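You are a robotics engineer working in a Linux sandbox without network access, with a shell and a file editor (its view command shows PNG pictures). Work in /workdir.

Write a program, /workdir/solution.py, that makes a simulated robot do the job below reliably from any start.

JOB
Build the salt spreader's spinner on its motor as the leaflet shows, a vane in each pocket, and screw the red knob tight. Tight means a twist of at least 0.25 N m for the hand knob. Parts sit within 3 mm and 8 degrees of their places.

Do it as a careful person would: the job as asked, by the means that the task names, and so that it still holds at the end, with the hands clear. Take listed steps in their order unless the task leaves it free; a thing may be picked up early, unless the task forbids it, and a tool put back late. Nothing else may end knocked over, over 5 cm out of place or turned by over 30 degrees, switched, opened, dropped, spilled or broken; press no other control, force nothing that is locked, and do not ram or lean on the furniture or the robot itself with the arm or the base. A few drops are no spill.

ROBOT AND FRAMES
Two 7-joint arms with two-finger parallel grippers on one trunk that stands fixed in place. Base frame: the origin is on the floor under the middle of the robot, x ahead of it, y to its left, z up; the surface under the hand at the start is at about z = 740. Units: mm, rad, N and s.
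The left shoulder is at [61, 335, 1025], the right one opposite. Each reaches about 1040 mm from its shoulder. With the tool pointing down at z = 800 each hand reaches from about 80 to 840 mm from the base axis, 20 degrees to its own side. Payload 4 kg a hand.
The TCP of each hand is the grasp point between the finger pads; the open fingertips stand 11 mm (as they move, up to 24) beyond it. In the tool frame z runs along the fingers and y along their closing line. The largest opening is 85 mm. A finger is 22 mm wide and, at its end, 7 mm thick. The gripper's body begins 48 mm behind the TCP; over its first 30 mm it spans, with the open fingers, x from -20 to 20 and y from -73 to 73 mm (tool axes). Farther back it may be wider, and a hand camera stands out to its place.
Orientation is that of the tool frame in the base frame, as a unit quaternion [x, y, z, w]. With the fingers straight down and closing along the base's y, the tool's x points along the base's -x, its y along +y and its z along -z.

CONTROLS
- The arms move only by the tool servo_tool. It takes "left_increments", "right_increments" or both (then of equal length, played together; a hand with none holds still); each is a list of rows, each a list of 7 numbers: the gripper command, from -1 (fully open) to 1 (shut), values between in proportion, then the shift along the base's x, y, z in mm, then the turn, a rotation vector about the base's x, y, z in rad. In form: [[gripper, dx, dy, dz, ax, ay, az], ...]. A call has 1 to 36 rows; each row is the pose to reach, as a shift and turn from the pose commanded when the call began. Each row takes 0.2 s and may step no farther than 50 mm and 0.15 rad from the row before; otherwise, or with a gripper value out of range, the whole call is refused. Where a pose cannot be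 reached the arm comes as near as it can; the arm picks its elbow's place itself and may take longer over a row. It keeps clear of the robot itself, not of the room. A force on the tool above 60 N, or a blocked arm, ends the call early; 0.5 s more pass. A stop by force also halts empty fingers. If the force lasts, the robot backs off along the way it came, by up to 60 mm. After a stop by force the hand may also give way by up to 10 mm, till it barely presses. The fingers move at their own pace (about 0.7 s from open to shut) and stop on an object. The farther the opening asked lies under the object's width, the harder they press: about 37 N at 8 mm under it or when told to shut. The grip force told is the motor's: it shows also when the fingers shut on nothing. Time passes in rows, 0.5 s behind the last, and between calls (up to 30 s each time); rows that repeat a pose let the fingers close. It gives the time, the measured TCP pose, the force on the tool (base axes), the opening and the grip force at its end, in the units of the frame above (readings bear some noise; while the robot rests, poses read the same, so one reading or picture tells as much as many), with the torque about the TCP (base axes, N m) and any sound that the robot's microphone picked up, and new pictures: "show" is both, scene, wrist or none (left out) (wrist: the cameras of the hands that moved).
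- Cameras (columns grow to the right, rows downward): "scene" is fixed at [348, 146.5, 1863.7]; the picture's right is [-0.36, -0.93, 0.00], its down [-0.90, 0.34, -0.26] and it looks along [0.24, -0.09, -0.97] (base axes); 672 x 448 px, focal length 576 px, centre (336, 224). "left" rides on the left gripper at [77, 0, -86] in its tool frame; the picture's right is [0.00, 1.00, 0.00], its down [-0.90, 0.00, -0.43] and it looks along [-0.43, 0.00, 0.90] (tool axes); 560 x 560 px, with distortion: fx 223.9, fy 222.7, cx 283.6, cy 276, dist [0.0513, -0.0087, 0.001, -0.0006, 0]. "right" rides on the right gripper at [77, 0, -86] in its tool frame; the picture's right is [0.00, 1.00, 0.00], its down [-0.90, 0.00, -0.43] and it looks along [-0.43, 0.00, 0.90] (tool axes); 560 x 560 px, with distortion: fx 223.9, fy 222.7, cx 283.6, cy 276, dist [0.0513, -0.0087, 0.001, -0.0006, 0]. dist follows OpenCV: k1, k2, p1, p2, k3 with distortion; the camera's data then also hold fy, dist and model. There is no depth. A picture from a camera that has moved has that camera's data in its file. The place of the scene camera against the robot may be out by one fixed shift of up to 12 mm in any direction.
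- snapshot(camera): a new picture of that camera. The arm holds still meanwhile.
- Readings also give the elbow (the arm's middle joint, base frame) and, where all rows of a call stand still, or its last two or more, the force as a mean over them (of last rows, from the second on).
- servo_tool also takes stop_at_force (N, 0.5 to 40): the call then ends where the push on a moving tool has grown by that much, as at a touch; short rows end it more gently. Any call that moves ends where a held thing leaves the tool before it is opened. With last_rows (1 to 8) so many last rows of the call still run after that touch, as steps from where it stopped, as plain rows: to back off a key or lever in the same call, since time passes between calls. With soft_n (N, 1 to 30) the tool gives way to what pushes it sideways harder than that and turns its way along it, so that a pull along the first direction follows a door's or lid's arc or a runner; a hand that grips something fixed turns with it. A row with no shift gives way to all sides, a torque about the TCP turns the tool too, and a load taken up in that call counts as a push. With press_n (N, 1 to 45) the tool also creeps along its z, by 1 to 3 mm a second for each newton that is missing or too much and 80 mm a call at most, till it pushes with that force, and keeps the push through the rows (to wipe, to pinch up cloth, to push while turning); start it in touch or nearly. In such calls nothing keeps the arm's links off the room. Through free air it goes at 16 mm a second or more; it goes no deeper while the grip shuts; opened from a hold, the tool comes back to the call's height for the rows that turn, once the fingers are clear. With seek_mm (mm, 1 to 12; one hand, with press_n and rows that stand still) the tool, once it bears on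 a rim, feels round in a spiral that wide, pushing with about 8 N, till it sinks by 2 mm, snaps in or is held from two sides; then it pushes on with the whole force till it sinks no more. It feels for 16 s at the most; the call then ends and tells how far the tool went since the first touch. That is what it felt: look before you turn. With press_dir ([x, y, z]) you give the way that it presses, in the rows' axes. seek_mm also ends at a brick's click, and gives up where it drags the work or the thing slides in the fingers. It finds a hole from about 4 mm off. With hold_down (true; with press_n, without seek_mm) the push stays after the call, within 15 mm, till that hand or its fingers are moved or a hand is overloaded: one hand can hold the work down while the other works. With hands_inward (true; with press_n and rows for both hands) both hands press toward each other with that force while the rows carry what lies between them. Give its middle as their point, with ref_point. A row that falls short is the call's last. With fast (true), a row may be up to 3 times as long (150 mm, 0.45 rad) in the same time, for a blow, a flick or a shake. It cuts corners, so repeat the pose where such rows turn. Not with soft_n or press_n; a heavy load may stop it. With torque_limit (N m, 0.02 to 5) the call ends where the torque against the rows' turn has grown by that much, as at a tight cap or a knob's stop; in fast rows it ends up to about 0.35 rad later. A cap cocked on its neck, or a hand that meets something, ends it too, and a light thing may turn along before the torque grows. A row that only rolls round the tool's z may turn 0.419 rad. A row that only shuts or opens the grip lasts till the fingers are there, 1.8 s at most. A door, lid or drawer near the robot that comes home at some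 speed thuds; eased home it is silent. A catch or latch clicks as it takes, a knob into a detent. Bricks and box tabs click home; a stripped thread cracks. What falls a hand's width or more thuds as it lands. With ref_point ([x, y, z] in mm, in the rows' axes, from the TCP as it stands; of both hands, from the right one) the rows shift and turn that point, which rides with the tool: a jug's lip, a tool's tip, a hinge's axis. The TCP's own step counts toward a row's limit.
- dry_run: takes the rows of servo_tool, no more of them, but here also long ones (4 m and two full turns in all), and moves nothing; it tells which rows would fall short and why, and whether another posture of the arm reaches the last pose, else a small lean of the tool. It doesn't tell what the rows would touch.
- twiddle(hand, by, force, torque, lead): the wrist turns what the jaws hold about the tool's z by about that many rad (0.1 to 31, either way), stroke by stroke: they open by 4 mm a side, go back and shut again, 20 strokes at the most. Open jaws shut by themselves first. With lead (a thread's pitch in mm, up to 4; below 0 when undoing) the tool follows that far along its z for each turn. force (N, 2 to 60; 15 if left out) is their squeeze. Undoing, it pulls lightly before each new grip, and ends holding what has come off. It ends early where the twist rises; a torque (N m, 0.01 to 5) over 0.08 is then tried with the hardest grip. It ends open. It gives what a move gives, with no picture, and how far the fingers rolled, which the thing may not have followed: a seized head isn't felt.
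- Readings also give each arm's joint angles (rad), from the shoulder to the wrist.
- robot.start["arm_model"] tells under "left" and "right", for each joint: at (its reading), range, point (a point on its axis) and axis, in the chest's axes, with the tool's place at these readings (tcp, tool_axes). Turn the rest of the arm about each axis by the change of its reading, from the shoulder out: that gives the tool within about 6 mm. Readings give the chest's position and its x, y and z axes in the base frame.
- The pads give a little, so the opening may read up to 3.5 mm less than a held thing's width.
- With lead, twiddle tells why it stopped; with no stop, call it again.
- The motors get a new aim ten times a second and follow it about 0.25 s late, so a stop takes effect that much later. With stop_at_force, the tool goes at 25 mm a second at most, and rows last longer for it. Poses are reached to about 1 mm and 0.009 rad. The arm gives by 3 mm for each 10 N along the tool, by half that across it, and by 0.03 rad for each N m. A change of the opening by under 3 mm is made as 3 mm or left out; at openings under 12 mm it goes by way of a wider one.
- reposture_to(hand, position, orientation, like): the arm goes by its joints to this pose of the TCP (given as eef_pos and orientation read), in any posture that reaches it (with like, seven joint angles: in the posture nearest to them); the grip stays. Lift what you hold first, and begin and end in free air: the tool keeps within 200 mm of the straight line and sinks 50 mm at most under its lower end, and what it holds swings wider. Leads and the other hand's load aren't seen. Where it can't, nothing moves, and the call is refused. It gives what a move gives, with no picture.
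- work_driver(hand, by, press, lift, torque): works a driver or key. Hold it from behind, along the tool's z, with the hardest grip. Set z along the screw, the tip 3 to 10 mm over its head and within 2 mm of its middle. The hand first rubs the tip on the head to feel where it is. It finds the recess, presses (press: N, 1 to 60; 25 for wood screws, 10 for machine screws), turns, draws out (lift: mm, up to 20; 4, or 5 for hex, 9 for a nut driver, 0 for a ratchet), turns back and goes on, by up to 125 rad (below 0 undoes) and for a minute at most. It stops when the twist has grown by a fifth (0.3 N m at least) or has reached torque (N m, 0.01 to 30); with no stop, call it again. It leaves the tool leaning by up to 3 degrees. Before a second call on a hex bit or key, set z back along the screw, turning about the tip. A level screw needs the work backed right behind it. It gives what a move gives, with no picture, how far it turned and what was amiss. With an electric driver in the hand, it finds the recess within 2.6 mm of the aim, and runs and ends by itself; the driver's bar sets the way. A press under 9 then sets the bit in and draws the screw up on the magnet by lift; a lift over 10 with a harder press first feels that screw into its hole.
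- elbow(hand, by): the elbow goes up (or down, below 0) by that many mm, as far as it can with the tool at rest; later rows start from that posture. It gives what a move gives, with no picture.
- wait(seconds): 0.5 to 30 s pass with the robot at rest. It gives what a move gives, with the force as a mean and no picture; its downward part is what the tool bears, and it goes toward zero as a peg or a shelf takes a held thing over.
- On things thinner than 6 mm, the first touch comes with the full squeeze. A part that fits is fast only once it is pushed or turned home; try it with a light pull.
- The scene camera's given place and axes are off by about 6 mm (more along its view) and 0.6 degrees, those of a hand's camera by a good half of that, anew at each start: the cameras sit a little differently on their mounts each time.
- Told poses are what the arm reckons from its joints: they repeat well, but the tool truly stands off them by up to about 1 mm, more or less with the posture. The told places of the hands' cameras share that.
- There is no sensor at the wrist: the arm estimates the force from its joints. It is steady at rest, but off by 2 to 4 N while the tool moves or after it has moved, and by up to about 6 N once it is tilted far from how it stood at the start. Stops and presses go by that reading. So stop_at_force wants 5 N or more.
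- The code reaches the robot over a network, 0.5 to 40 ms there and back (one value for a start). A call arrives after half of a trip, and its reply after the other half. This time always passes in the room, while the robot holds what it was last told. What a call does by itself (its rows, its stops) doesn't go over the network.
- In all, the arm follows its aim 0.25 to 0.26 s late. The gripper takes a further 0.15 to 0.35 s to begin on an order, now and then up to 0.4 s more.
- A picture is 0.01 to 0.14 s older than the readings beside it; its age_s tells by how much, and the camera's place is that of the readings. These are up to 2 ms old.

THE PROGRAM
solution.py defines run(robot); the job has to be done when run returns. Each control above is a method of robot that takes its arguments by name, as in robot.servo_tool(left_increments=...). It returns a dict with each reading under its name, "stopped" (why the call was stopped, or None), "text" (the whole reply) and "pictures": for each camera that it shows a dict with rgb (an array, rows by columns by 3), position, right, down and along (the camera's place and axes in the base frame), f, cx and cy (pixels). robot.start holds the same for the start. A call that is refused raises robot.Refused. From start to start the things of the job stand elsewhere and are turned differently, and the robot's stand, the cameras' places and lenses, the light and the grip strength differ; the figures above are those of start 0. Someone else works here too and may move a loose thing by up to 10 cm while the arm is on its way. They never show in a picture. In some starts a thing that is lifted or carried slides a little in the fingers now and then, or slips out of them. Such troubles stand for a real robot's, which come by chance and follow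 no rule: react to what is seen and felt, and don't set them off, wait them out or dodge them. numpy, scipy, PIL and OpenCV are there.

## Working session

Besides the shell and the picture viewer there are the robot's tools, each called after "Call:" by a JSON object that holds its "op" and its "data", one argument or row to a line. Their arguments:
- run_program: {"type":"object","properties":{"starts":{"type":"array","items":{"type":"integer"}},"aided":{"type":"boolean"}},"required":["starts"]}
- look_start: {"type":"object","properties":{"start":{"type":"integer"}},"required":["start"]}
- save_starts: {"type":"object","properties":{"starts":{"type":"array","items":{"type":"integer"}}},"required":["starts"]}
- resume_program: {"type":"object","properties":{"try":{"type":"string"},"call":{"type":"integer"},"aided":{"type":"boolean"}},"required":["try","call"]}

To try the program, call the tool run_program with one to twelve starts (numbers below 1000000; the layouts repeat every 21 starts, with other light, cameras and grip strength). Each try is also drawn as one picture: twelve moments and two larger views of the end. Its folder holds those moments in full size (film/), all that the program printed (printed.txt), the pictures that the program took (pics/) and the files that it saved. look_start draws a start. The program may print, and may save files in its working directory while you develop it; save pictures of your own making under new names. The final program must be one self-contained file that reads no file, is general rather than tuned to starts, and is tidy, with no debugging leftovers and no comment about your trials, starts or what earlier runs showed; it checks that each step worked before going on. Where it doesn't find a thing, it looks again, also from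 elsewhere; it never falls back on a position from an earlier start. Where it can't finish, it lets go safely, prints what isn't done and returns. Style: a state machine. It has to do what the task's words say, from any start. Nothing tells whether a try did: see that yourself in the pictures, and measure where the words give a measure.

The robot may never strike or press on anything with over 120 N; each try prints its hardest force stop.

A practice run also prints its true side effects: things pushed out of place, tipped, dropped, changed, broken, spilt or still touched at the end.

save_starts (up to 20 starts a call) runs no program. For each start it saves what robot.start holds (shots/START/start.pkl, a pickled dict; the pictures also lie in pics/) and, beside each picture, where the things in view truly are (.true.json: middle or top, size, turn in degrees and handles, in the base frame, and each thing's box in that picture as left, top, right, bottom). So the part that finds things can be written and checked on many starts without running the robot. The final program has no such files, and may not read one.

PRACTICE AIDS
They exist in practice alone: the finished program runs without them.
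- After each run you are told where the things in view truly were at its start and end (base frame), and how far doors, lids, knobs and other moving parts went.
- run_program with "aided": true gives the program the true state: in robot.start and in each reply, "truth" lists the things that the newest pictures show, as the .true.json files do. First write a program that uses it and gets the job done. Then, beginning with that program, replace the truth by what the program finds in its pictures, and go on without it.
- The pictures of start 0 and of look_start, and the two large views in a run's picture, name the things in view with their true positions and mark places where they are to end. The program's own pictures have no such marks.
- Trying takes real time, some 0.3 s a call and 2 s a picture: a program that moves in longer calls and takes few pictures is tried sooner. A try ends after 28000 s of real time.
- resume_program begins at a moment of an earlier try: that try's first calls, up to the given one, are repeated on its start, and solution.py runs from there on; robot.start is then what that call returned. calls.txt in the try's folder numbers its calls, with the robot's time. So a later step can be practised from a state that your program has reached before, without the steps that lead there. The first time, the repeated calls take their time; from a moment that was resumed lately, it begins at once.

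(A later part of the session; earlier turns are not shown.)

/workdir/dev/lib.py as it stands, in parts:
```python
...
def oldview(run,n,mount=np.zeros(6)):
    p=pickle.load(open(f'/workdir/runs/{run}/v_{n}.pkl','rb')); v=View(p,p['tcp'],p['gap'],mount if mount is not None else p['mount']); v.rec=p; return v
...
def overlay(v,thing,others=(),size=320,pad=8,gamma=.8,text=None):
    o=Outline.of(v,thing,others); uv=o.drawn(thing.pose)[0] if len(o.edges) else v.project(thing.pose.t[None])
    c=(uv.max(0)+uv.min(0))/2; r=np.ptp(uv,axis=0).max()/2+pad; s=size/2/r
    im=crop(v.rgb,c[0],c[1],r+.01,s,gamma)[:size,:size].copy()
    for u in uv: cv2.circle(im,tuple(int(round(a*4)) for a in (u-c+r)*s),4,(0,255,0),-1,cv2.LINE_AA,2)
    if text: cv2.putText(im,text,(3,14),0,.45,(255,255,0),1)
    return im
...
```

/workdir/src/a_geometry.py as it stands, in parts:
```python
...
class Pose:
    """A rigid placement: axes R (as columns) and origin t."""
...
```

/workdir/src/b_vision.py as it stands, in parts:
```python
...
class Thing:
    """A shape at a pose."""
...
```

Call:
{"op": "run_program", "data": {
  "starts": [13],
  "aided": true
}}

```text
start 13: the program ran to its end; ended at 364 s after 216 calls; force stops 0; side effects: sp agitator is still touched; picture: runs/008_start13/film.png
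truly, at the start (base frame, mm): shaft seal middle [634.0, -165.0, 745.0], turned -75.0 degrees; drive hub middle [411.0, -118.0, 750.0], turned -107.0 degrees; spinner disc middle [587.0, 305.0, 752.0], turned -91.0 degrees; spinner vane middle [523.0, -82.0, 754.0], turned 15.0 degrees; spinner vane middle [748.0, -250.0, 754.0], turned -8.0 degrees; spinner vane middle [612.0, -255.0, 754.0], turned 6.0 degrees; spinner vane middle [582.0, -296.0, 754.0], turned 12.0 degrees; clamp cone middle [467.0, -338.0, 757.0], turned -114.0 degrees; salt agitator middle [755.0, -185.0, 749.0], turned -82.0 degrees; thrust washer middle [682.0, -316.0, 744.0], turned -71.0 degrees; hand knob middle [652.0, 165.0, 755.0], turned -88.0 degrees
truly, at the end (base frame, mm): spinner disc middle [660.0, 0.0, 827.0], turned -88.0 degrees; spinner vane middle [716.0, 2.0, 835.0], turned 3.0 degrees; spinner vane middle [603.0, -2.0, 832.0], turned 2.0 degrees; spinner vane middle [662.0, -56.0, 832.0], turned -88.0 degrees; spinner vane middle [658.0, 55.0, 832.0], turned 92.0 degrees; clamp cone middle [660.0, 1.0, 841.0], turned -142.0 degrees; salt agitator middle [373.0, -403.0, 985.0], turned -84.0 degrees; thrust washer middle [682.0, -316.0, 744.0], turned -71.0 degrees; hand knob middle [652.0, 165.0, 755.0], turned -88.0 degrees
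741.32] 32 0.91 False
   washer [ 682.1  -316.01  739.83] 0 1.0 False
   agitator [ 679.67 -123.25  740.19] 22 0.81 False
CHOOSE [agitator]
  plan right agitator [ 679.67 -123.25  740.19] h=1.17 l=0.5 cost=12.0 aside=False
APPROACH [agitator]
    r t=351 n=11 [ 677.6 -128.5  826.7] h=1.17 l=0.50 err=[ 0.04 -0.28 -0.27] F=[-1.   0.6  0.1] gap=45.2  
    look 62 true [679.0, -124.0, 749.0] yaw -158.0 tilt 180 | mine [ 679.67 -123.25  749.19] 22.0 tilt 0.0
GRASP [agitator]
    r t=352 n=2 [ 676.7 -129.7  812.4] h=1.16 l=0.50 err=[-0.1   0.03  0.43] F=[-0.5  1.4  0.6] gap=45.2  
    r t=354 n=10 [ 676.8 -129.8  771.8] h=1.16 l=0.50 err=[ 0.   -0.07 -0.17] F=[-0.3  1.   0.9] gap=45.2 {'stop_at_force': 10} 
    look 63 true [679.0, -124.0, 749.0] yaw -158.0 tilt 180 | mine [ 678.95 -124.78  749.19] 21.5 tilt 0.0
    r t=356 n=2 [ 676.9 -129.8  772.1] h=1.16 l=0.50 err=[ 0.1  -0.07  0.13] F=[-0.5  0.9  1.2] gap=32.0  
    look 64 true [679.0, -124.0, 749.0] yaw -158.0 tilt 180 | mine [ 678.88 -125.15  748.86] 21.6 tilt 0.0
    r t=358 n=6 [ 676.8 -129.8  827.4] h=1.16 l=0.50 err=[-0.1  0.   0.3] F=[ 0.2  1.  -1.9] gap=32.0  
CARRY [agitator]
CARRY: no clear way for the right hand
RECOVER [agitator]
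CARRY [agitator]
CARRY: no clear way for the right hand
RECOVER [agitator]
CARRY [agitator]
CARRY: no clear way for the right hand
RECOVER [agitator]
CARRY [agitator]
CARRY: no clear way for the right hand
RECOVER [agitator]
CARRY [agitator]
CARRY: no clear way for the right hand
RECOVER [agitator]
CARRY [agitator]
CARRY: no clear way for the right hand
RECOVER [agitator]
CARRY [agitator]
CARRY: no clear way for the right hand
RECOVER [agitator]
CARRY [agitator]
CARRY: no clear way for the right hand
RECOVER [agitator]
CARRY [agitator]
CARRY: no clear way for the right hand
RECOVER [agitator]
CARRY [agitator]
CARRY: no clear way for the right hand
RECOVER [agitator]
CARRY [agitator]
CARRY: no clear way for the right hand
RECOVER [agitator]
CARRY [agitator]
CARRY: no clear way for the right hand
RECOVER [agitator]
CARRY [agitator]
CARRY: no clear way for the right hand
RECOVER [agitator]
CARRY [agitator]
CARRY: no clear way for the right hand
RECOVER [agitator]
CARRY [agitator]
CARRY: no clear way for the right hand
FINISH [agitator]
    r t=362 n=13 [ 369.6 -400.3 1009.4] h=2.40 l=0.10 err=[-0.4 -0.3 -0.6] F=[ 1.2  0.9 -1.2] gap=31.5  
    l t=364 n=2 [ 370.   400.5 1010.4] h=-2.40 l=0.10 err=[0.  0.5 0.4] F=[-0.8  1.2  0.8] gap=48.5  
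Not done: agitator, washer, knob
```

```bash
cd /workdir; cut -c1-260 runs/008_start13/printed.txt | head -230
```

```text
FIND_MOTOR [seal]
SET_CAMERAS [seal]
    r t=3 n=7 [ 370.  -399.6 1010.6] h=2.40 l=0.10 err=[0.  0.4 0.6] F=[-0.3  0.8  0.3] gap=85.2  
    l t=5 n=10 [583.9 -10.7 972.3] h=-3.00 l=-0.30 err=[ 0.04 -0.12 -0.63] F=[-0.5  1.   0.9] gap=85.2  
    look 1
    l t=9 n=13 [646.8  -1.1 979.3] h=-1.60 l=0.15 err=[-0.35  0.24  0.16] F=[-0.7  0.2  0. ] gap=85.2  
    look 2
    l t=10 n=5 [660.3  46.2 935.7] h=-1.57 l=0.58 err=[-0.14  0.5   0.41] F=[-1.5  0.1  0. ] gap=85.2  
    look 3
    l t=14 n=14 [615.2   0.6 936. ] h=0.00 l=0.58 err=[0.08 0.26 0.71] F=[0.8 1.3 1.4] gap=85.2  
    look 4
    l t=15 n=4 [649.1   0.5 983.9] h=-0.00 l=0.30 err=[0.49 0.16 0.15] F=[-0.8  0.1  1.2] gap=85.2  
    look 5
    l t=29 n=21 [ 369.8  400.6 1009.8] h=-2.40 l=0.10 err=[-0.2  0.6 -0.2] F=[-0.1 -0.1  0.3] gap=85.2  
    r t=32 n=13 [583.9  12.2 972.1] h=3.00 l=-0.30 err=[0.19 0.69 0.16] F=[ 0.4 -0.6  0.5] gap=85.2  
    look 6
    r t=36 n=13 [647.4   2.3 978.4] h=1.60 l=0.15 err=[ 0.29 -0.    0.25] F=[-0.5  0.7 -0.2] gap=85.2  
    look 7
    r t=37 n=5 [659.7 -45.  934.3] h=1.57 l=0.58 err=[-0.6  -0.23 -0.  ] F=[0.4 1.9 0.2] gap=85.2  
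    look 8
    r t=40 n=14 [614.9   1.  934. ] h=-0.00 l=0.58 err=[-0.07  0.41 -0.3 ] F=[1.  0.  1.5] gap=85.2  
    look 9
    r t=42 n=4 [648.8   0.7 982.3] h=0.00 l=0.31 err=[ 0.33  0.11 -0.46] F=[-0.8  0.6  0.9] gap=85.2  
    look 10
  mount right [ 1.27  0.03 -2.3 ] [0.16 0.23 0.26] (array([659.99,  -0.15, 741.03]), np.float64(0.12))
  mount left [ 0.5  -2.16 -1.24] [-0.13 -0.39 -0.6 ] (array([660.34,   0.59, 740.34]), np.float64(-0.04))
   motor [659.99  -0.15 741.03] 0 0.0 False
   leaflet [800.65 199.02 743.72] 1 0.94 False
   disc [586.66 304.27 740.23] -1 0.94 False
   knob [651.06 165.07 741.32] 32 0.91 False
   seal [ 635.45 -166.42  738.83] 0 0.96 False
   washer [ 682.38 -316.43  739.83] 0 1.0 False
   agitator [ 756.06 -185.63  738.8 ] 10 0.84 False
   vane [ 751.96 -253.26  738.97] 172 0.84 False
   vane [522.39 -82.12 739.7 ] -165 0.93 False
   cone [ 466.88 -340.34  738.42] 0 0.97 False
   hub [ 409.8  -118.68  738.61] 73 1.0 False
   vane [ 612.84 -256.25  740.39] -172 0.82 False
   vane [ 581.35 -299.11  738.79] -168 0.9 True
  cpu 11.5
SURVEY [seal]
    r t=46 n=9 [ 419.1 -199.4  969.5] h=0.01 l=0.44 err=[0.32 0.6  0.13] F=[1.7 0.6 1.1] gap=85.2  
    look 11
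  mount right [ 1.27  0.03 -2.3 ] [0.16 0.23 0.26] (array([659.99,  -0.15, 741.03]), np.float64(0.12))
  mount left [ 0.5  -2.16 -1.24] [-0.13 -0.39 -0.6 ] (array([660.34,   0.59, 740.34]), np.float64(-0.04))
   motor [659.99  -0.15 741.03] 0 0.0 False
   leaflet [800.65 199.02 743.72] 1 0.94 False
   disc [586.66 304.27 740.23] -1 0.94 False
   knob [651.06 165.07 741.32] 32 0.91 False
   seal [ 635.78 -163.79  738.83] 0 0.99 False
   washer [ 682.78 -315.7   739.83] 0 1.0 False
   agitator [ 756.4  -183.81  738.8 ] 8 0.86 False
   vane [ 749.65 -249.57  738.97] 172 0.94 False
   vane [523.14 -80.66 739.7 ] -165 0.87 False
   cone [ 467.5  -337.87  738.42] 0 1.0 False
   hub [ 410.93 -116.66  738.61] 73 1.0 False
   vane [ 612.95 -254.55  740.39] -174 0.96 False
   vane [ 582.85 -296.72  738.79] -167 0.85 False
CHOOSE [seal]
  plan right seal [ 635.78 -163.79  738.83] h=0.79 l=0.58 cost=0.4 aside=False
APPROACH [seal]
    r t=47 n=2 [ 419.1 -199.9  969.3] h=0.00 l=0.44 err=[ 0.32  0.1  -0.07] F=[0.6 0.4 1.1] gap=55.2  
    r t=50 n=8 [ 632.8 -166.9  820.7] h=0.79 l=0.58 err=[0.36 0.23 0.25] F=[0.2 1.3 0.7] gap=55.2  
    look 12 true [634.0, -165.0, 745.0] yaw -75.0 tilt 0 | mine [ 635.78 -163.79  743.83] -0.0 tilt 0.0
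GRASP [seal]
    r t=51 n=3 [ 630.7 -167.9  805.5] h=0.79 l=0.58 err=[0.3  0.63 0.05] F=[-0.2  0.8  0.7] gap=55.2  
    r t=53 n=10 [ 630.7 -167.9  765.3] h=0.79 l=0.58 err=[ 0.3   0.63 -0.15] F=[-1.   0.6  1.9] gap=55.2 {'stop_at_force': 10} 
    look 13 true [634.0, -165.0, 745.0] yaw -75.0 tilt 0 | mine [ 633.73 -165.19  743.83] -0.0 tilt 0.0
    r t=55 n=2 [ 630.7 -168.   765.4] h=0.79 l=0.58 err=[ 0.3   0.53 -0.05] F=[-0.5  0.5  1.8] gap=40.5  
    look 14 true [634.0, -164.0, 745.0] yaw -75.0 tilt 0 | mine [ 633.65 -165.32  744.83] -0.0 tilt 0.0
    r t=56 n=6 [ 631.1 -168.1  820.7] h=0.79 l=0.58 err=[ 0.4 -0.1  0.3] F=[ 0.   0.  -0.9] gap=40.5  
CARRY [seal]
    r t=60 n=15 [656.4  -0.  939.5] h=0.00 l=0.58 err=[0.47 0.16 0.61] F=[1.7 0.  1.8] gap=40.5  
INSERT [seal]
    look 15 true [661.0, 0.0, 919.0] yaw -120.0 tilt 0 | mine [660.53   0.04 918.65] -44.9 tilt 0.2
    r t=61 n=2 [656.4  -0.1 939.4] h=0.00 l=0.58 err=[ 0.48  0.15 -0.1 ] F=[ 1.7 -0.1  1.7] gap=40.5  
    r t=64 n=8 [656.3  -0.1 913.5] h=0.00 l=0.58 err=[0.38 0.15 0.27] F=[1.2 0.5 2.5] gap=41.5 {'stop_at_force': 8} 
    r t=66 n=8 [656.3   0.4 903.1] h=0.00 l=0.58 err=[ 0.38  0.65 -0.13] F=[1.6 0.  2.1] gap=41.5 {'stop_at_force': 8} 
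    r t=72 n=25 [656.4   0.1 811. ] h=0.00 l=0.58 err=[0.48 0.35 0.27] F=[1.2 1.1 2. ] gap=41.5 {'stop_at_force': 12} 
CHECK [seal]
    r t=73 n=2 [656.3   0.1 811. ] h=0.00 l=0.58 err=[0.38 0.35 0.27] F=[1.2 1.2 2.1] gap=55.2  
    r t=76 n=12 [656.6   0.5 938.5] h=0.00 l=0.59 err=[0.3 0.4 0.5] F=[1.5 0.4 0.2] gap=55.2  
    look 16 true [661.0, 0.0, 790.0] yaw -120.0 tilt 0 | mine [660.53   0.23 789.81] -44.9 tilt 0.2
check seal [0.74 0.61 0.08] 0.9523809523809523 True
CHOOSE [hub]
  plan right hub [ 410.93 -116.66  738.61] h=1.83 l=0.58 cost=0.3 aside=False
APPROACH [hub]
    r t=77 n=2 [656.6   0.6 938.3] h=0.00 l=0.59 err=[0.3 0.5 0.3] F=[1.4 0.3 0.2] gap=65.2  
    r t=81 n=16 [ 413.1 -122.7  819.8] h=1.83 l=0.58 err=[ 0.64 -0.34  0.43] F=[0.6 2.7 0.7] gap=65.2  
    look 17 true [411.0, -118.0, 750.0] yaw -107.0 tilt 0 | mine [ 410.93 -116.66  748.61] 72.5 tilt 0.0
GRASP [hub]
    r t=82 n=3 [ 413.7 -124.   804.3] h=1.83 l=0.58 err=[ 0.25  0.38 -0.07] F=[-0.9  1.   0.7] gap=65.2  
    r t=84 n=9 [ 413.3 -123.7  764.7] h=1.83 l=0.58 err=[-0.15  0.68  0.33] F=[-1.1  1.9  0.9] gap=65.2 {'stop_at_force': 10} 
    look 18 true [411.0, -118.0, 750.0] yaw -107.0 tilt 0 | mine [ 411.92 -118.68  748.61] 73.2 tilt 0.0
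    r t=87 n=2 [ 413.4 -123.8  764.8] h=1.83 l=0.58 err=[-0.05  0.58  0.43] F=[-1.   1.7  0.9] gap=51.2  
    look 19 true [412.0, -118.0, 750.0] yaw -107.0 tilt 0 | mine [ 411.75 -118.68  749.19] 73.2 tilt 0.0
    r t=88 n=6 [ 413.8 -123.6  819.9] h=1.83 l=0.58 err=[0.4 0.2 0.1] F=[-1.   1.8 -2.9] gap=51.2  
CARRY [hub]
    r t=93 n=19 [655.4  -2.3 938.9] h=0.56 l=0.58 err=[-0.04  0.72  0.54] F=[-0.2  1.1 -1.6] gap=51.2  
INSERT [hub]
    look 20 true [661.0, 1.0, 924.0] yaw -180.0 tilt 0 | mine [660.03   0.5  923.58] 0.2 tilt 0.1
    r t=94 n=2 [655.5  -2.5 939.2] h=0.56 l=0.58 err=[0.04 0.52 0.3 ] F=[-0.3  0.9 -1.6] gap=51.2  
    r t=96 n=8 [655.8  -3.  912.5] h=0.56 l=0.58 err=[0.34 0.02 0.23] F=[-0.1  1.   0.5] gap=51.2 {'stop_at_force': 8} 
    r t=98 n=8 [655.6  -2.7 903. ] h=0.56 l=0.58 err=[0.14 0.32 0.73] F=[-0.5  0.3  3.2] gap=51.2 {'stop_at_force': 8} 
    r t=99 n=22 [655.4  -3.3 901.8] h=0.56 l=0.59 err=[-0.06 -0.28 82.03] F=[ 0.6  0.3 -0.1] gap=51.2 {'stop_at_force': 12} stopped in row 4 (right hand): the force on the tool changed by as much as was asked; the commanded pose now lies on the row's line, as 
    r t=112 n=3 [655.3  -3.  822.6] h=0.56 l=0.58 err=[ -0.1   0.3 -79.2] F=[-1.7 -2.6  3.4] gap=51.2 {'press_n': 9, 'press_dir': [0, 0, -1], 'seek_mm': 3} 
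    r t=120 n=36 [655.4  -3.  875.7] h=0.56 l=0.58 err=[ 0.1   0.   -0.01] F=[ 0.  -2.  -2.3] gap=51.2 {'stop_at_force': 8} 
    r t=124 n=19 [655.4  -3.  902.3] h=0.56 l=0.58 err=[0.1  0.   0.03] F=[-0.2 -2.  -3.5] gap=51.2 {'stop_at_force': 8} 
    r t=129 n=22 [655.3  -3.1 822. ] h=0.56 l=0.58 err=[ 0.   -0.1   2.23] F=[-1.7 -3.6  2.2] gap=51.2 {'stop_at_force': 12} 
CHECK [hub]
    r t=132 n=2 [655.3  -3.1 822.3] h=0.56 l=0.58 err=[ 0.   -0.1   2.53] F=[0.7 0.1 1.1] gap=65.2  
    r t=134 n=11 [655.7  -3.1 939.4] h=0.56 l=0.58 err=[0.4 0.  0.1] F=[ 0.7  0.8 -0.6] gap=65.2  
    look 21 true [660.0, 0.0, 805.0] yaw 180.0 tilt 0 | mine [659.89  -0.3  806.76] 0.1 tilt 0.1
check hub [-0.47 -0.01 -1.69] 1.0 True
CHOOSE [disc]
  plan left disc [586.66 304.27 740.23] h=-0.79 l=0.47 cost=0.0 aside=False
APPROACH [disc]
    l t=136 n=2 [ 369.8  399.9 1010.2] h=-2.40 l=0.10 err=[-0.2 -0.1  0.2] F=[-0.3  1.   0.4] gap=48.5  
    r t=140 n=17 [ 370.4 -399.9 1010. ] h=2.40 l=0.10 err=[0.4 0.1 0. ] F=[0.2 2.1 0.4] gap=65.2  
    l t=143 n=15 [582.8 307.7 831.8] h=-0.78 l=0.47 err=[-0.19 -0.24 -0.43] F=[-1.3  1.3  1.4] gap=48.5  
    look 22 true [587.0, 305.0, 752.0] yaw -91.0 tilt 0 | mine [586.66 304.28 752.23] -0.6 tilt 0.0
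GRASP [disc]
    l t=144 n=2 [582.8 309.5 817.5] h=-0.78 l=0.47 err=[-0.26  0.02  0.27] F=[-0.3  1.1  1.2] gap=48.5  
    l t=147 n=10 [583.1 309.4 777. ] h=-0.78 l=0.47 err=[ 0.04 -0.08 -0.23] F=[-0.1  0.1  1.5] gap=48.5 {'stop_at_force': 10} 
    look 23 true [587.0, 305.0, 752.0] yaw -91.0 tilt 0 | mine [586.72 305.82 752.23] -0.4 tilt 0.0
    l t=148 n=2 [583.1 309.6 777.1] h=-0.78 l=0.47 err=[ 0.04  0.12 -0.13] F=[-0.5  1.3  2.6] gap=36.0  
    look 24 true [587.0, 305.0, 752.0] yaw -91.0 tilt 0 | mine [586.57 305.89 752.88] -0.5 tilt 0.0
    l t=150 n=6 [582.5 309.7 832.2] h=-0.78 l=0.47 err=[-0.6  0.1  0.1] F=[ 0.5  0.8 -2.7] gap=36.0  
CARRY [disc]
    l t=154 n=19 [656.4   3.8 948.4] h=-0.77 l=0.48 err=[-0.4  -0.25 -0.11] F=[-0.4  1.5 -2.2] gap=36.0  
INSERT [disc]
    look 25 true [660.0, -1.0, 924.0] yaw -90.0 tilt 0 | mine [660.02   0.25 924.25] 0.0 tilt 0.3
    l t=156 n=2 [656.4   3.8 948.5] h=-0.77 l=0.48 err=[-0.39 -0.24  0.1 ] F=[-0.3  1.4 -2.3] gap=36.0  
    l t=158 n=8 [657.    3.9 921.8] h=-0.77 l=0.48 err=[ 0.21 -0.14 -0.71] F=[-0.4  0.1  0.8] gap=36.0 {'stop_at_force': 8} 
    l t=160 n=8 [656.7   4.1 912.6] h=-0.77 l=0.48 err=[-0.09  0.06  0.09] F=[-0.8  0.7 -0.8] gap=36.0 {'stop_at_force': 8} 
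    l t=164 n=17 [656.9   4.2 851.9] h=-0.78 l=0.47 err=[0.11 0.16 1.89] F=[-1.6  1.   2.8] gap=36.0 {'stop_at_force': 12} 
CHECK [disc]
    l t=165 n=2 [656.9   3.9 849.8] h=-0.78 l=0.47 err=[ 0.11 -0.14 -0.21] F=[1.1 1.6 1.9] gap=48.5  
    l t=168 n=10 [657.1   4.2 947.1] h=-0.78 l=0.47 err=[0.2 0.3 0.3] F=[-0.3  0.6 -0.2] gap=48.5  
    look 26 true [660.0, -1.0, 827.0] yaw -90.0 tilt 0 | mine [660.43   0.66 827.74] -0.1 tilt 0.2
check disc [ 0.33 -0.23  0.91] 0.9296875 True
CHOOSE [vane 1]
  plan right vane [522.63 -82.55 739.7 ] h=0.26 l=0.2 cost=2.1 aside=False
APPROACH [vane 1]
    r t=169 n=2 [ 370.1 -399.5 1010. ] h=2.40 l=0.10 err=[0.1 0.5 0. ] F=[0.1 1.7 0.3] gap=24.0  
    l t=174 n=15 [ 370.2  399.9 1010.3] h=-2.40 l=0.10 err=[ 0.2 -0.1  0.3] F=[-0.6  0.8  0.2] gap=48.5  
    r t=178 n=19 [519.8 -82.6 829.5] h=0.26 l=0.21 err=[ 0.4   0.82 -0.22] F=[-0.5  0.2  1.2] gap=24.0  
    look 27 true [523.0, -82.0, 754.0] yaw 15.0 tilt 0 | mine [522.63 -82.55 753.7 ] -165.0 tilt 0.0
GRASP [vane 1]
    r t=179 n=2 [519.5 -82.  814.3] h=0.26 l=0.21 err=[-0.01  0.71 -0.42] F=[0.6 0.8 2.1] gap=24.0  
    r t=181 n=9 [519.8 -82.1 774.7] h=0.26 l=0.21 err=[ 0.29  0.61 -0.02] F=[ 0.8 -0.3  1.4] gap=24.0 {'stop_at_force': 10} 
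    look 28 true [523.0, -82.0, 754.0] yaw 15.0 tilt 0 | mine [522.75 -81.86 753.7 ] -165.3 tilt 0.0
    r t=183 n=2 [519.8 -82.2 774.8] h=0.26 l=0.21 err=[0.29 0.51 0.08] F=[ 0.8 -0.2  1.7] gap=12.0  
    look 29 true [522.0, -82.0, 754.0] yaw 15.0 tilt 0 | mine [522.24 -82.16 754.29] -165.1 tilt 0.0
    r t=185 n=6 [520.3 -81.2 829.8] h=0.26 l=0.21 err=[0.5 1.  0. ] F=[-0.3  1.6 -0.5] gap=12.0  
CARRY [vane 1]
    r t=189 n=20 [714.7   0.8 894.2] h=0.04 l=0.22 err=[ 0.83  0.34 -0.49] F=[-0.4  0.8  1.3] gap=12.0  
INSERT [vane 1]
    r t=190 n=3 [715.4   0.8 872.9] h=0.04 l=0.22 err=[0.7 0.  0.7] F=[0.8 0.9 1.3] gap=12.0  
    look 30 true [718.0, 1.0, 852.0] yaw 3.0 tilt 1 | mine [718.01   0.99 852.58] -179.7 tilt 0.7
INSERT: the vane does not lie well in the fingers
RECOVER [vane 1]
CARRY [vane 1]
    r t=191 n=2 [714.1   1.4 895.1] h=0.04 l=0.21 err=[0.23 0.94 0.41] F=[-0.5  0.6  1.2] gap=12.0  
INSERT [vane 1]
    r t=193 n=3 [714.6   1.6 873.7] h=0.04 l=0.22 err=[0.5 0.2 0.6] F=[0.4 1.1 1. ] gap=12.0  
    look 31 true [717.0, 2.0, 853.0] yaw 3.0 tilt 1 | mine [717.17   1.75 853.37] -179.7 tilt 0.6
    r t=194 n=2 [715.3  -0.5 873.4] h=0.04 l=0.21 err=[ 0.3   0.51 -0.3 ] F=[ 1.   1.3 -0.1] gap=12.0  
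    r t=195 n=4 [715.5  -0.4 862.7] h=0.03 l=0.21 err=[ 0.5   0.61 -0.34] F=[0.2 1.2 1.1] gap=12.0 {'stop_at_force': 8} 
    r t=197 n=7 [715.2  -0.2 855.9] h=0.03 l=0.21 err=[0.2  0.81 1.36] F=[0.9 2.4 3.9] gap=12.0 {'stop_at_force': 8} 
CHECK [vane 1]
    r t=198 n=2 [715.6  -0.4 854.2] h=0.04 l=0.21 err=[ 0.6   0.61 -0.34] F=[0.3 0.9 0.2] gap=24.8  
    r t=200 n=5 [716.    0.4 899.6] h=0.04 l=0.21 err=[0.4 0.8 0.4] F=[0.4 0.7 0.3] gap=24.8  
    look 32 true [717.0, 0.0, 835.0] yaw 1.0 tilt 5 | mine [717.39   0.14 835.52] 180.0 tilt 0.3
check vane 1 [4.36 0.82 8.  ] 0.904 True
CHOOSE [vane 2]
  plan right vane [ 582.85 -296.72  738.79] h=0.22 l=0.2 cost=2.4 aside=False
APPROACH [vane 2]
    r t=204 n=17 [ 580.  -296.5  828.7] h=0.22 l=0.20 err=[ 0.42  0.96 -0.11] F=[-0.2 -0.2  1.3] gap=24.8  
    look 33 true [582.0, -296.0, 754.0] yaw 12.0 tilt 0 | mine [ 582.85 -296.72  752.79] -167.3 tilt 0.0
GRASP [vane 2]
    r t=205 n=2 [ 579.4 -295.9  813.4] h=0.22 l=0.20 err=[ 0.64  1.07 -0.41] F=[0.5 0.  0.5] gap=24.8  
    r t=208 n=9 [ 579.1 -296.6  773.9] h=0.22 l=0.20 err=[0.34 0.37 0.09] F=[-0.3  1.3  2.1] gap=24.8 {'stop_at_force': 10} 
    look 34 true [582.0, -296.0, 754.0] yaw 12.0 tilt 0 | mine [ 582.03 -296.26  752.79] -167.8 tilt 0.0
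    r t=209 n=2 [ 579.1 -296.6  773.9] h=0.21 l=0.20 err=[0.34 0.37 0.09] F=[-1.   0.8  1.2] gap=12.0  
    look 35 true [582.0, -296.0, 754.0] yaw 12.0 tilt 0 | mine [ 580.9  -296.95  753.59] -167.2 tilt 0.0
    r t=211 n=6 [ 579.2 -295.9  830.1] h=0.21 l=0.21 err=[0.1 0.7 1.2] F=[ 0.6  0.6 -0.4] gap=12.0  
CARRY [vane 2]
    r t=217 n=26 [661.3  53.8 896. ] h=1.56 l=0.21 err=[0.16 0.73 0.33] F=[0.3 0.7 0.9] gap=12.0  
INSERT [vane 2]
    r t=218 n=3 [662.1  54.4 873.7] h=1.56 l=0.21 err=[ 0.8  0.6 -0.3] F=[0.6 1.4 0.5] gap=12.0  
    look 36 true [662.0, 57.0, 854.0] yaw 89.0 tilt 0 | mine [662.06  56.64 853.7 ] -89.7 tilt 0.5
    r t=219 n=2 [659.3  53.7 874. ] h=1.57 l=0.21 err=[0.35 0.19 0.3 ] F=[0.6 0.6 0.4] gap=12.0  
    r t=220 n=4 [658.9  54.1 862.7] h=1.57 l=0.21 err=[-0.05  0.59 -0.16] F=[-0.5  1.3  0.1] gap=12.0 {'stop_at_force': 8} 
    r t=222 n=7 [659.9  54.  855. ] h=1.57 l=0.21 err=[0.95 0.49 0.64] F=[-0.2  1.6  2.8] gap=12.0 {'stop_at_force': 8} 
CHECK [vane 2]
    r t=224 n=2 [659.5  53.9 854.3] h=1.57 l=0.20 err=[ 0.55  0.39 -0.06] F=[0.  0.  1.7] gap=24.8  
    r t=225 n=5 [659.7  54.5 899.7] h=1.57 l=0.20 err=[0.2 0.6 0.4] F=[-0.6  0.8 -1.4] gap=24.8  
    look 37 true [659.0, 55.0, 832.0] yaw 90.0 tilt 0 | mine [660.56  56.44 835.03] -89.5 tilt 0.5
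check vane 2 [ 0.29  1.75 14.32] 0.8976377952755905 True
CHOOSE [vane 3]
  plan right vane [ 750.46 -252.11  738.97] h=-0.13 l=0.2 cost=1.7 aside=False
APPROACH [vane 3]
    r t=231 n=25 [ 747.5 -251.1  829.1] h=-0.13 l=0.20 err=[0.36 0.57 0.11] F=[ 1.1 -0.2  0.6] gap=24.8  
    look 38 true [748.0, -250.0, 754.0] yaw -8.0 tilt 0 | mine [ 750.46 -252.11  752.97] 172.4 tilt 0.0
GRASP [vane 3]
    r t=232 n=3 [ 745.3 -249.2  813.6] h=-0.13 l=0.20 err=[-0.05  0.16 -0.39] F=[1.2 0.7 0.9] gap=24.8  
    r t=234 n=9 [ 746. -249.  774.] h=-0.13 l=0.20 err=[0.65 0.36 0.01] F=[ 0.4 -0.2  1.9] gap=24.8 {'stop_at_force': 10} 
    look 39 true [748.0, -250.0, 754.0] yaw -8.0 tilt 0 | mine [ 748.67 -249.81  752.97] 172.2 tilt 0.0
    r t=236 n=2 [ 746.1 -249.   774.4] h=-0.13 l=0.20 err=[0.75 0.36 0.41] F=[ 0.4 -0.4  2. ] gap=12.0  
    look 40 true [749.0, -249.0, 754.0] yaw -8.0 tilt 0 | mine [ 747.41 -249.99  753.48] 171.9 tilt 0.0
    r t=238 n=6 [ 746.5 -248.4  829.1] h=-0.13 l=0.21 err=[ 0.4  0.6 -0.3] F=[ 0.9  0.5 -0.1] gap=12.0  
CARRY [vane 3]
    r t=242 n=22 [603.2   0.  896.5] h=0.01 l=0.21 err=[ 0.46  0.61 -0.21] F=[-0.2 -0.1  0.3] gap=12.0  
INSERT [vane 3]
    r t=244 n=3 [603.5   0.7 874.8] h=0.01 l=0.21 err=[0.3 0.7 0.3] F=[0.5 0.6 1. ] gap=12.0  
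    look 41 true [606.0, 1.0, 854.0] yaw 0.0 tilt 1 | mine [605.18   0.7  853.97] -179.4 tilt 0.5
    r t=245 n=2 [602.6   0.6 874.6] h=0.01 l=0.21 err=[ 0.51  0.31 -0.2 ] F=[0.8 0.2 1. ] gap=12.0  
    r t=246 n=4 [602.6   0.3 863. ] h=0.01 l=0.21 err=[0.51 0.01 0.09] F=[0.9 1.3 0.8] gap=12.0 {'stop_at_force': 8} 
    r t=248 n=7 [603.    0.9 857.7] h=0.00 l=0.22 err=[0.91 0.61 3.29] F=[0.2 0.7 4.8] gap=12.0 {'stop_at_force': 8} 
    r t=252 n=3 [600.6   0.3 851.8] h=-0.00 l=0.22 err=[-1.49  0.01 -2.61] F=[ 2.1 -1.7  1.9] gap=12.0 {'press_n': 9, 'press_dir': [0, 0, -1], 'seek_mm': 3} the right tool went since the first touch: [-2.7, -0.5, -6.0] stopped in row 3 (right hand): it sank an
    r t=254 n=3 [600.7   0.3 853.9] h=0.01 l=0.21 err=[ 0.1   0.   -0.51] F=[ 0.5 -0.8 -0.5] gap=12.0 {'stop_at_force': 8} 
CHECK [vane 3]
    r t=255 n=2 [600.7   0.3 853.9] h=0.01 l=0.20 err=[ 0.1   0.   -0.51] F=[ 0.5  0.4 -0.1] gap=24.8  
    r t=256 n=5 [600.8   0.7 898.3] h=0.01 l=0.20 err=[ 0.1  0.4 -0.6] F=[-0.3  0.6 -0.3] gap=24.8  
    look 42 true [603.0, 0.0, 832.0] yaw 0.0 tilt 0 | mine [602.52  -0.65 833.26] -179.8 tilt 0.3
check vane 3 [ 1.62  0.68 13.99] 0.906832298136646 True
CHOOSE [vane 4]
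  plan right vane [602.59  -0.64 819.26] h=-0.14 l=0.2 cost=1.7 aside=False
SURVEY [vane 4]
```

View /workdir/runs/008_start13/film.png

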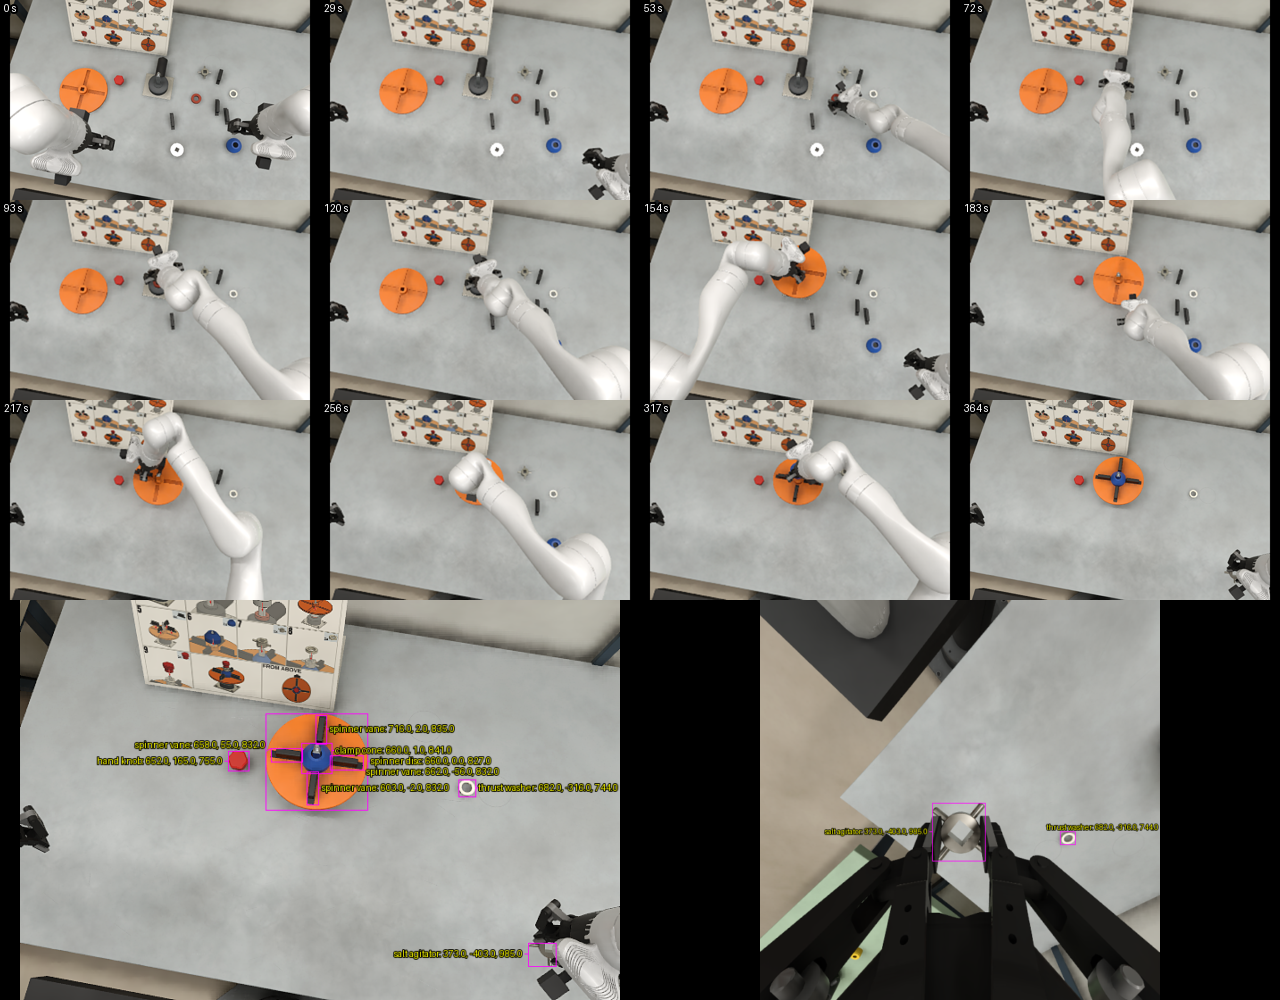

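```bash
cd /workdir; cut -c1-330 runs/008_start13/printed.txt | sed -n '228,400p' | grep -v "^   [a-z]* \[" | grep -v "mount "; grep -n "n=3 \[655.3\|n=3 \[600.6" runs/008_start13/printed.txt
```

```text
CHOOSE [vane 4]
  plan right vane [602.59  -0.64 819.26] h=-0.14 l=0.2 cost=1.7 aside=False
SURVEY [vane 4]
    r t=259 n=9 [ 418.7 -199.9  968.3] h=-0.00 l=0.44 err=[-0.08  0.1  -1.07] F=[0.5 0.7 1.4] gap=24.8  
    look 43 true [603.0, 0.0, 832.0] yaw 0.0 tilt 0 | mine [602.52  -0.65 833.26] -179.8 tilt 0.3
CHOOSE [vane 4]
  plan right vane [ 612.21 -253.27  740.39] h=0.18 l=0.2 cost=1.5 aside=False
APPROACH [vane 4]
    r t=261 n=8 [ 609.3 -253.9  829.7] h=0.18 l=0.20 err=[ 0.39 -0.03 -0.71] F=[-0.4  0.8 -0.1] gap=24.8  
    look 44 true [612.0, -255.0, 754.0] yaw 6.0 tilt 0 | mine [ 612.21 -253.27  754.39] -169.8 tilt 0.0
GRASP [vane 4]
    r t=262 n=2 [ 608.9 -254.4  814.9] h=0.10 l=0.20 err=[-0.07  0.62 -0.51] F=[-0.4  1.   0.6] gap=24.8  
    r t=264 n=9 [ 609.  -255.3  774.9] h=0.10 l=0.20 err=[ 0.03 -0.28 -0.51] F=[0.3 0.7 0.7] gap=24.8 {'stop_at_force': 10} 
    look 45 true [612.0, -255.0, 754.0] yaw 6.0 tilt 0 | mine [ 612.3  -254.69  754.39] -174.4 tilt 0.0
    r t=266 n=2 [ 609.  -255.3  775. ] h=0.10 l=0.20 err=[ 0.03 -0.28 -0.41] F=[0.4 0.8 0.8] gap=12.0  
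    look 46 true [612.0, -255.0, 754.0] yaw 6.0 tilt 0 | mine [ 611.99 -255.09  754.7 ] -174.2 tilt 0.0
    r t=268 n=6 [ 608.8 -255.6  829.7] h=0.10 l=0.20 err=[-0.2 -0.3 -0.3] F=[ 0.3  1.2 -0.8] gap=12.0  
CARRY [vane 4]
    r t=269 n=19 [ 616.9 -226.8  895.6] h=0.32 l=0.20 err=[ -42.95 -167.46    0.13] F=[-0.2  0.1  0.6] gap=0.0  heard: thud stopped in row 6 (right hand): the held thing left the tool; the commanded pose is now the measured one
CARRY: the right hand did not get through: stopped in row 6 (right hand): the held thing left the tool; the commanded pose is now the measured one
RECOVER [vane 4]
    r t=271 n=2 [ 616.5 -227.2  895.2] h=0.32 l=0.20 err=[-0.4 -0.4 -0.4] F=[0.6 0.4 0.4] gap=24.8  
    r t=272 n=2 [ 616.5 -227.2  895.2] h=0.32 l=0.20 err=[0. 0. 0.] F=[0.6 0.3 0.3] gap=24.8  
CHOOSE [vane 4]
  plan right vane [ 611.96 -255.29  740.79] h=0.10 l=0.2 cost=1.5 aside=False
SURVEY [vane 4]
    r t=274 n=7 [ 418.6 -200.2  968.9] h=-0.00 l=0.44 err=[-0.18 -0.2  -0.47] F=[-0.8  0.8  0.4] gap=24.8  
    look 47 true [614.0, -255.0, 754.0] yaw 6.0 tilt 0 | mine [ 611.96 -255.29  754.79] -174.0 tilt 0.0
CHOOSE [vane 4]
  plan right vane [ 614.63 -254.79  739.64] h=3.25 l=0.2 cost=2.9 aside=False
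APPROACH [vane 4]
    r t=280 n=23 [ 587.8 -246.   850.2] h=2.76 l=0.23 err=[-0.63  0.41 -0.08] F=[ 0.   1.4 -1. ] gap=24.8  
    r t=281 n=5 [ 617.6 -254.1  829.5] h=3.24 l=0.20 err=[-0.36  0.34 -0.16] F=[-0.9  0.4 -0.5] gap=24.8  
    look 48 true [614.0, -255.0, 754.0] yaw 6.0 tilt 0 | mine [ 614.63 -254.79  753.64] -174.0 tilt 0.0
GRASP [vane 4]
    r t=282 n=2 [ 617.1 -255.2  815.1] h=3.24 l=0.20 err=[-0.29 -0.12  0.44] F=[ 0.3  0.4 -0.5] gap=24.8  
    r t=285 n=10 [ 617.4 -255.3  774.7] h=3.24 l=0.20 err=[ 0.01 -0.22  0.04] F=[1.1 1.8 0.9] gap=24.8 {'stop_at_force': 10} 
    look 49 true [614.0, -255.0, 754.0] yaw 6.0 tilt 0 | mine [ 614.06 -255.41  753.64] -174.4 tilt 0.0
    r t=286 n=2 [ 617.4 -255.4  774.9] h=3.24 l=0.20 err=[ 0.01 -0.32  0.24] F=[1.1 1.6 1.1] gap=12.0  
    look 50 true [614.0, -255.0, 754.0] yaw 6.0 tilt 0 | mine [ 614.38 -255.29  754.12] -174.6 tilt 0.0
    r t=288 n=6 [ 617.2 -255.3  830.6] h=3.24 l=0.20 err=[-0.2  0.1  0.7] F=[-0.6 -0.1 -1. ] gap=12.0  
CARRY [vane 4]
    r t=292 n=15 [659.8 -58.6 895.8] h=1.56 l=0.20 err=[-0.03  0.81 -0.17] F=[-0.7  0.  -0.5] gap=12.0  
INSERT [vane 4]
    r t=293 n=3 [659.7 -58.4 873.4] h=1.56 l=0.20 err=[-0.1  0.2 -0.4] F=[-0.8  1.5  0.9] gap=12.0  
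    look 51 true [659.0, -55.0, 853.0] yaw -90.0 tilt 0 | mine [659.82 -55.44 852.69] 90.1 tilt 0.2
    r t=294 n=2 [659.7 -59.4 874. ] h=1.56 l=0.20 err=[-0.1  -0.05  0.6 ] F=[-0.4  1.6  0.7] gap=12.0  
    r t=295 n=4 [659.3 -59.6 861.8] h=1.56 l=0.20 err=[-0.5  -0.25 -0.57] F=[1.  1.5 0.8] gap=12.0 {'stop_at_force': 8} 
    r t=297 n=7 [659.8 -59.3 854.3] h=1.56 l=0.20 err=[0.   0.05 0.43] F=[-1.5  1.2  1.2] gap=12.0 {'stop_at_force': 8} 
CHECK [vane 4]
    r t=298 n=2 [659.8 -59.3 854.3] h=1.56 l=0.20 err=[0.   0.05 0.43] F=[-1.4  1.2  1.5] gap=24.8  
    r t=300 n=5 [659.5 -59.4 899.9] h=1.56 l=0.20 err=[-0.3 -0.1  0.6] F=[-0.9  1.3 -0.6] gap=24.8  
    look 52 true [660.0, -56.0, 832.0] yaw -90.0 tilt 0 | mine [659.94 -56.27 833.72] 90.0 tilt 0.3
check vane 4 [-0.14  3.32 13.83] 0.9126984126984127 True
CHOOSE [cone]
  plan right cone [ 467.51 -338.08  738.42] h=1.31 l=0.4 cost=0.8 aside=False
APPROACH [cone]
    r t=302 n=2 [659.5 -59.4 899.6] h=1.56 l=0.20 err=[-0.3 -0.1  0.3] F=[-0.9  1.3 -0.6] gap=71.5  
    r t=304 n=10 [ 466.  -341.3  820.1] h=1.31 l=0.40 err=[-0.73 -0.32  0.54] F=[0.4 1.6 0.1] gap=71.5  
    look 53 true [467.0, -338.0, 757.0] yaw -114.0 tilt 0 | mine [ 467.51 -338.08  755.42] 0.1 tilt 0.0
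GRASP [cone]
    r t=305 n=3 [ 466.4 -340.5  804.8] h=1.31 l=0.40 err=[-0.29  0.61  0.24] F=[-0.6  0.7  1.6] gap=71.5  
    r t=308 n=10 [ 466.8 -340.6  764.8] h=1.31 l=0.40 err=[0.11 0.51 0.24] F=[1.  1.3 0.8] gap=71.5 {'stop_at_force': 10} 
    look 54 true [467.0, -338.0, 757.0] yaw -114.0 tilt 0 | mine [ 467.47 -338.21  755.42] 0.1 tilt 0.0
    r t=310 n=2 [ 466.8 -340.7  765. ] h=1.31 l=0.40 err=[0.11 0.41 0.44] F=[0.5 1.2 3.3] gap=58.0  
    look 55 true [467.0, -337.0, 757.0] yaw -114.0 tilt 0 | mine [ 467.46 -338.29  757.92] 0.1 tilt 0.0
    r t=312 n=6 [ 466.5 -340.7  820.6] h=1.31 l=0.40 err=[-0.3  0.   0.6] F=[ 0.4  1.  -1.2] gap=58.0  
CARRY [cone]
    r t=316 n=21 [657.9  -1.8 936.2] h=0.78 l=0.40 err=[-0.19  0.25 -0.41] F=[0.2 1.5 0.5] gap=58.0  
INSERT [cone]
    look 56 true [660.0, 1.0, 928.0] yaw -144.0 tilt 0 | mine [659.77   0.11 929.61] -29.8 tilt 0.1
    r t=317 n=2 [657.9  -1.9 936.2] h=0.78 l=0.40 err=[-0.19  0.23  0.  ] F=[0.2 1.4 0.5] gap=58.0  
    r t=320 n=8 [657.6  -2.1 910.2] h=0.78 l=0.40 err=[-0.49  0.03 -0.35] F=[-0.5  0.8 -0.4] gap=58.0 {'stop_at_force': 8} 
    r t=322 n=8 [657.8  -1.7 900.3] h=0.79 l=0.40 err=[-0.29  0.43 -0.25] F=[0.3 1.4 0.3] gap=58.0 {'stop_at_force': 8} 
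    r t=325 n=15 [657.9  -1.8 849.3] h=0.79 l=0.40 err=[-0.19  0.33  2.25] F=[-1.   0.6  5.3] gap=58.0 {'stop_at_force': 12} 
CHECK [cone]
    r t=327 n=2 [658.   -1.6 847.3] h=0.79 l=0.40 err=[-0.09  0.53  0.25] F=[-0.6  1.7  1.4] gap=70.8  
    r t=329 n=9 [657.7  -1.2 935.8] h=0.79 l=0.40 err=[-0.3  0.4  0.5] F=[-0.2  0.9 -1.1] gap=70.8  
    look 57 true [660.0, 1.0, 841.0] yaw -144.0 tilt 0 | mine [659.8    0.2  842.78] -29.7 tilt 0.1
check cone [-0.3   0.57  0.42] 0.8930817610062893 True
CHOOSE [agitator]
  plan right agitator [ 755.59 -184.01  738.8 ] h=0.92 l=0.5 cost=0.0 aside=False
APPROACH [agitator]
    r t=330 n=2 [657.7  -1.2 935.7] h=0.79 l=0.40 err=[-0.3  0.4  0.4] F=[-0.3  0.8 -1.1] gap=44.8  
    r t=334 n=18 [ 752.1 -187.9  825.5] h=0.92 l=0.50 err=[-0.22  0.41 -0.08] F=[-0.6  0.4 -0.4] gap=44.8  
    look 58 true [755.0, -185.0, 749.0] yaw -82.0 tilt 0 | mine [ 755.59 -184.01  747.8 ] 7.8 tilt 0.0
GRASP [agitator]
    r t=336 n=3 [ 751.3 -189.7  810.5] h=0.92 l=0.50 err=[-0.06  0.07 -0.08] F=[-0.5  1.8  1.2] gap=44.8  
    r t=338 n=9 [ 751.1 -189.9  770.1] h=0.92 l=0.50 err=[-0.26 -0.13 -0.48] F=[-0.6  1.4  1. ] gap=44.8 {'stop_at_force': 10} 
    look 59 true [755.0, -185.0, 749.0] yaw -82.0 tilt 0 | mine [ 754.62 -185.46  747.8 ] 7.9 tilt 0.0
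    r t=339 n=2 [ 751.1 -189.8  770.1] h=0.92 l=0.50 err=[-0.26 -0.03 -0.48] F=[-0.5  1.8  0.7] gap=32.0  
    look 60 true [755.0, -184.0, 749.0] yaw -82.0 tilt 0 | mine [ 754.42 -185.76  747.66] 7.4 tilt 0.0
    r t=341 n=6 [ 751.4 -189.6  825.6] h=0.92 l=0.50 err=[0.3 0.2 0.5] F=[ 0.3  1.7 -1.9] gap=32.0  
CARRY [agitator]
    r t=342 n=15 [ 750.9 -189.4  943.4] h=0.92 l=0.50 err=[  94.74 -185.42   -1.16] F=[ 0.8 -0.2  0. ] gap=0.0  heard: thud stopped in row 5 (right hand): the held thing left the tool; the commanded pose is now the measured one
CARRY: the right hand did not get through: stopped in row 5 (right hand): the held thing left the tool; the commanded pose is now the measured one
RECOVER [agitator]
    r t=344 n=2 [ 751.  -189.3  943.3] h=0.92 l=0.50 err=[ 0.1  0.1 -0.1] F=[0.1 0.2 0.1] gap=45.2  
    r t=345 n=2 [ 751.  -189.3  943.3] h=0.92 l=0.50 err=[0. 0. 0.] F=[0.2 0.2 0. ] gap=45.2  
CHOOSE [agitator]
  plan right agitator [ 754.41 -185.52  738.56] h=0.92 l=0.5 cost=0.0 aside=False
SURVEY [agitator]
    r t=348 n=10 [ 418.4 -200.7  969.2] h=-0.00 l=0.44 err=[-0.38 -0.7  -0.17] F=[ 1.3 -0.2  0.8] gap=45.2  
    look 61 true [679.0, -124.0, 749.0] yaw -158.0 tilt 180 | mine [ 754.41 -185.52  747.56] 8.0 tilt 0.0
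CHOOSE [agitator]
  plan right agitator [ 679.67 -123.25  740.19] h=1.17 l=0.5 cost=12.0 aside=False
APPROACH [agitator]
    r t=351 n=11 [ 677.6 -128.5  826.7] h=1.17 l=0.50 err=[ 0.04 -0.28 -0.27] F=[-1.   0.6  0.1] gap=45.2  
    look 62 true [679.0, -124.0, 749.0] yaw -158.0 tilt 180 | mine [ 679.67 -123.25  749.19] 22.0 tilt 0.0
GRASP [agitator]
    r t=352 n=2 [ 676.7 -129.7  812.4] h=1.16 l=0.50 err=[-0.1   0.03  0.43] F=[-0.5  1.4  0.6] gap=45.2  
    r t=354 n=10 [ 676.8 -129.8  771.8] h=1.16 l=0.50 err=[ 0.   -0.07 -0.17] F=[-0.3  1.   0.9] gap=45.2 {'stop_at_force': 10} 
    look 63 true [679.0, -124.0, 749.0] yaw -158.0 tilt 180 | mine [ 678.95 -124.78  749.19] 21.5 tilt 0.0
    r t=356 n=2 [ 676.9 -129.8  772.1] h=1.16 l=0.50 err=[ 0.1  -0.07  0.13] F=[-0.5  0.9  1.2] gap=32.0  
    look 64 true [679.0, -124.0, 749.0] yaw -158.0 tilt 180 | mine [ 678.88 -125.15  748.86] 21.6 tilt 0.0
    r t=358 n=6 [ 676.8 -129.8  827.4] h=1.16 l=0.50 err=[-0.1  0.   0.3] F=[ 0.2  1.  -1.9] gap=32.0  
CARRY [agitator]
CARRY: no clear way for the right hand
RECOVER [agitator]
CARRY [agitator]
CARRY: no clear way for the right hand
RECOVER [agitator]
CARRY [agitator]
CARRY: no clear way for the right hand
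RECOVER [agitator]
CARRY [agitator]
CARRY: no clear way for the right hand
RECOVER [agitator]
106:    r t=112 n=3 [655.3  -3.  822.6] h=0.56 l=0.58 err=[ -0.1   0.3 -79.2] F=[-1.7 -2.6  3.4] gap=51.2 {'press_n': 9, 'press_dir': [0, 0, -1], 'seek_mm': 3} 
221:    r t=252 n=3 [600.6   0.3 851.8] h=-0.00 l=0.22 err=[-1.49  0.01 -2.61] F=[ 2.1 -1.7  1.9] gap=12.0 {'press_n': 9, 'press_dir': [0, 0, -1], 'seek_mm': 3} the right tool went since the first touch: [-2.7, -0.5, -6.0] stopped in row 3 (right hand): it sank and bears again, or is held from two sides; the commanded pose is now the measured one
```

```bash
cd /workdir/dev; cat mont.py; cat > t12.py <<'EOF'
from lib import *
ims=[]
for n in ('030','032','037','041','042','052'):
    v=oldview('008_start13',n,None); p=v.rec
    T=[Thing(k,Pose(t,R)) for k,t,R,d in p['things']]
    part=Thing(p['part'][0],Pose(*p['part'][1:]))
    if p['held']: part.pose=v.tool@Pose(*p['held'][1:])
    ims.append(overlay(v,part,T,size=420,pad=30,text=n))
cv2.imwrite('/tmp/a.png',np.vstack([np.hstack(ims[:3]),np.hstack(ims[3:])])[...,::-1])
EOF
python t12.py
```

```text
import sys,pickle,numpy as np,cv2
from PIL import Image
def mont(ims,cols,out):
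    h=max(i.shape[0] for i in ims); w=max(i.shape[1] for i in ims)
    rows=(len(ims)+cols-1)//cols
    W=np.zeros((h*rows,w*cols,3),np.uint8)
    for k,i in enumerate(ims):
        W[(k//cols)*h:(k//cols)*h+i.shape[0],(k%cols)*w:(k%cols)*w+i.shape[1]]=i
    Image.fromarray(W).save(out)
def crop(rgb,cx,cy,r,s,gamma=1.):
    M=np.array([[s,0,-(cx-r)*s],[0,s,-(cy-r)*s]],float)
    o=cv2.warpAffine(rgb,M,(int(2*r*s),int(2*r*s)),flags=cv2.INTER_CUBIC)
    return (255*(o/255.)**gamma).astype(np.uint8)
```

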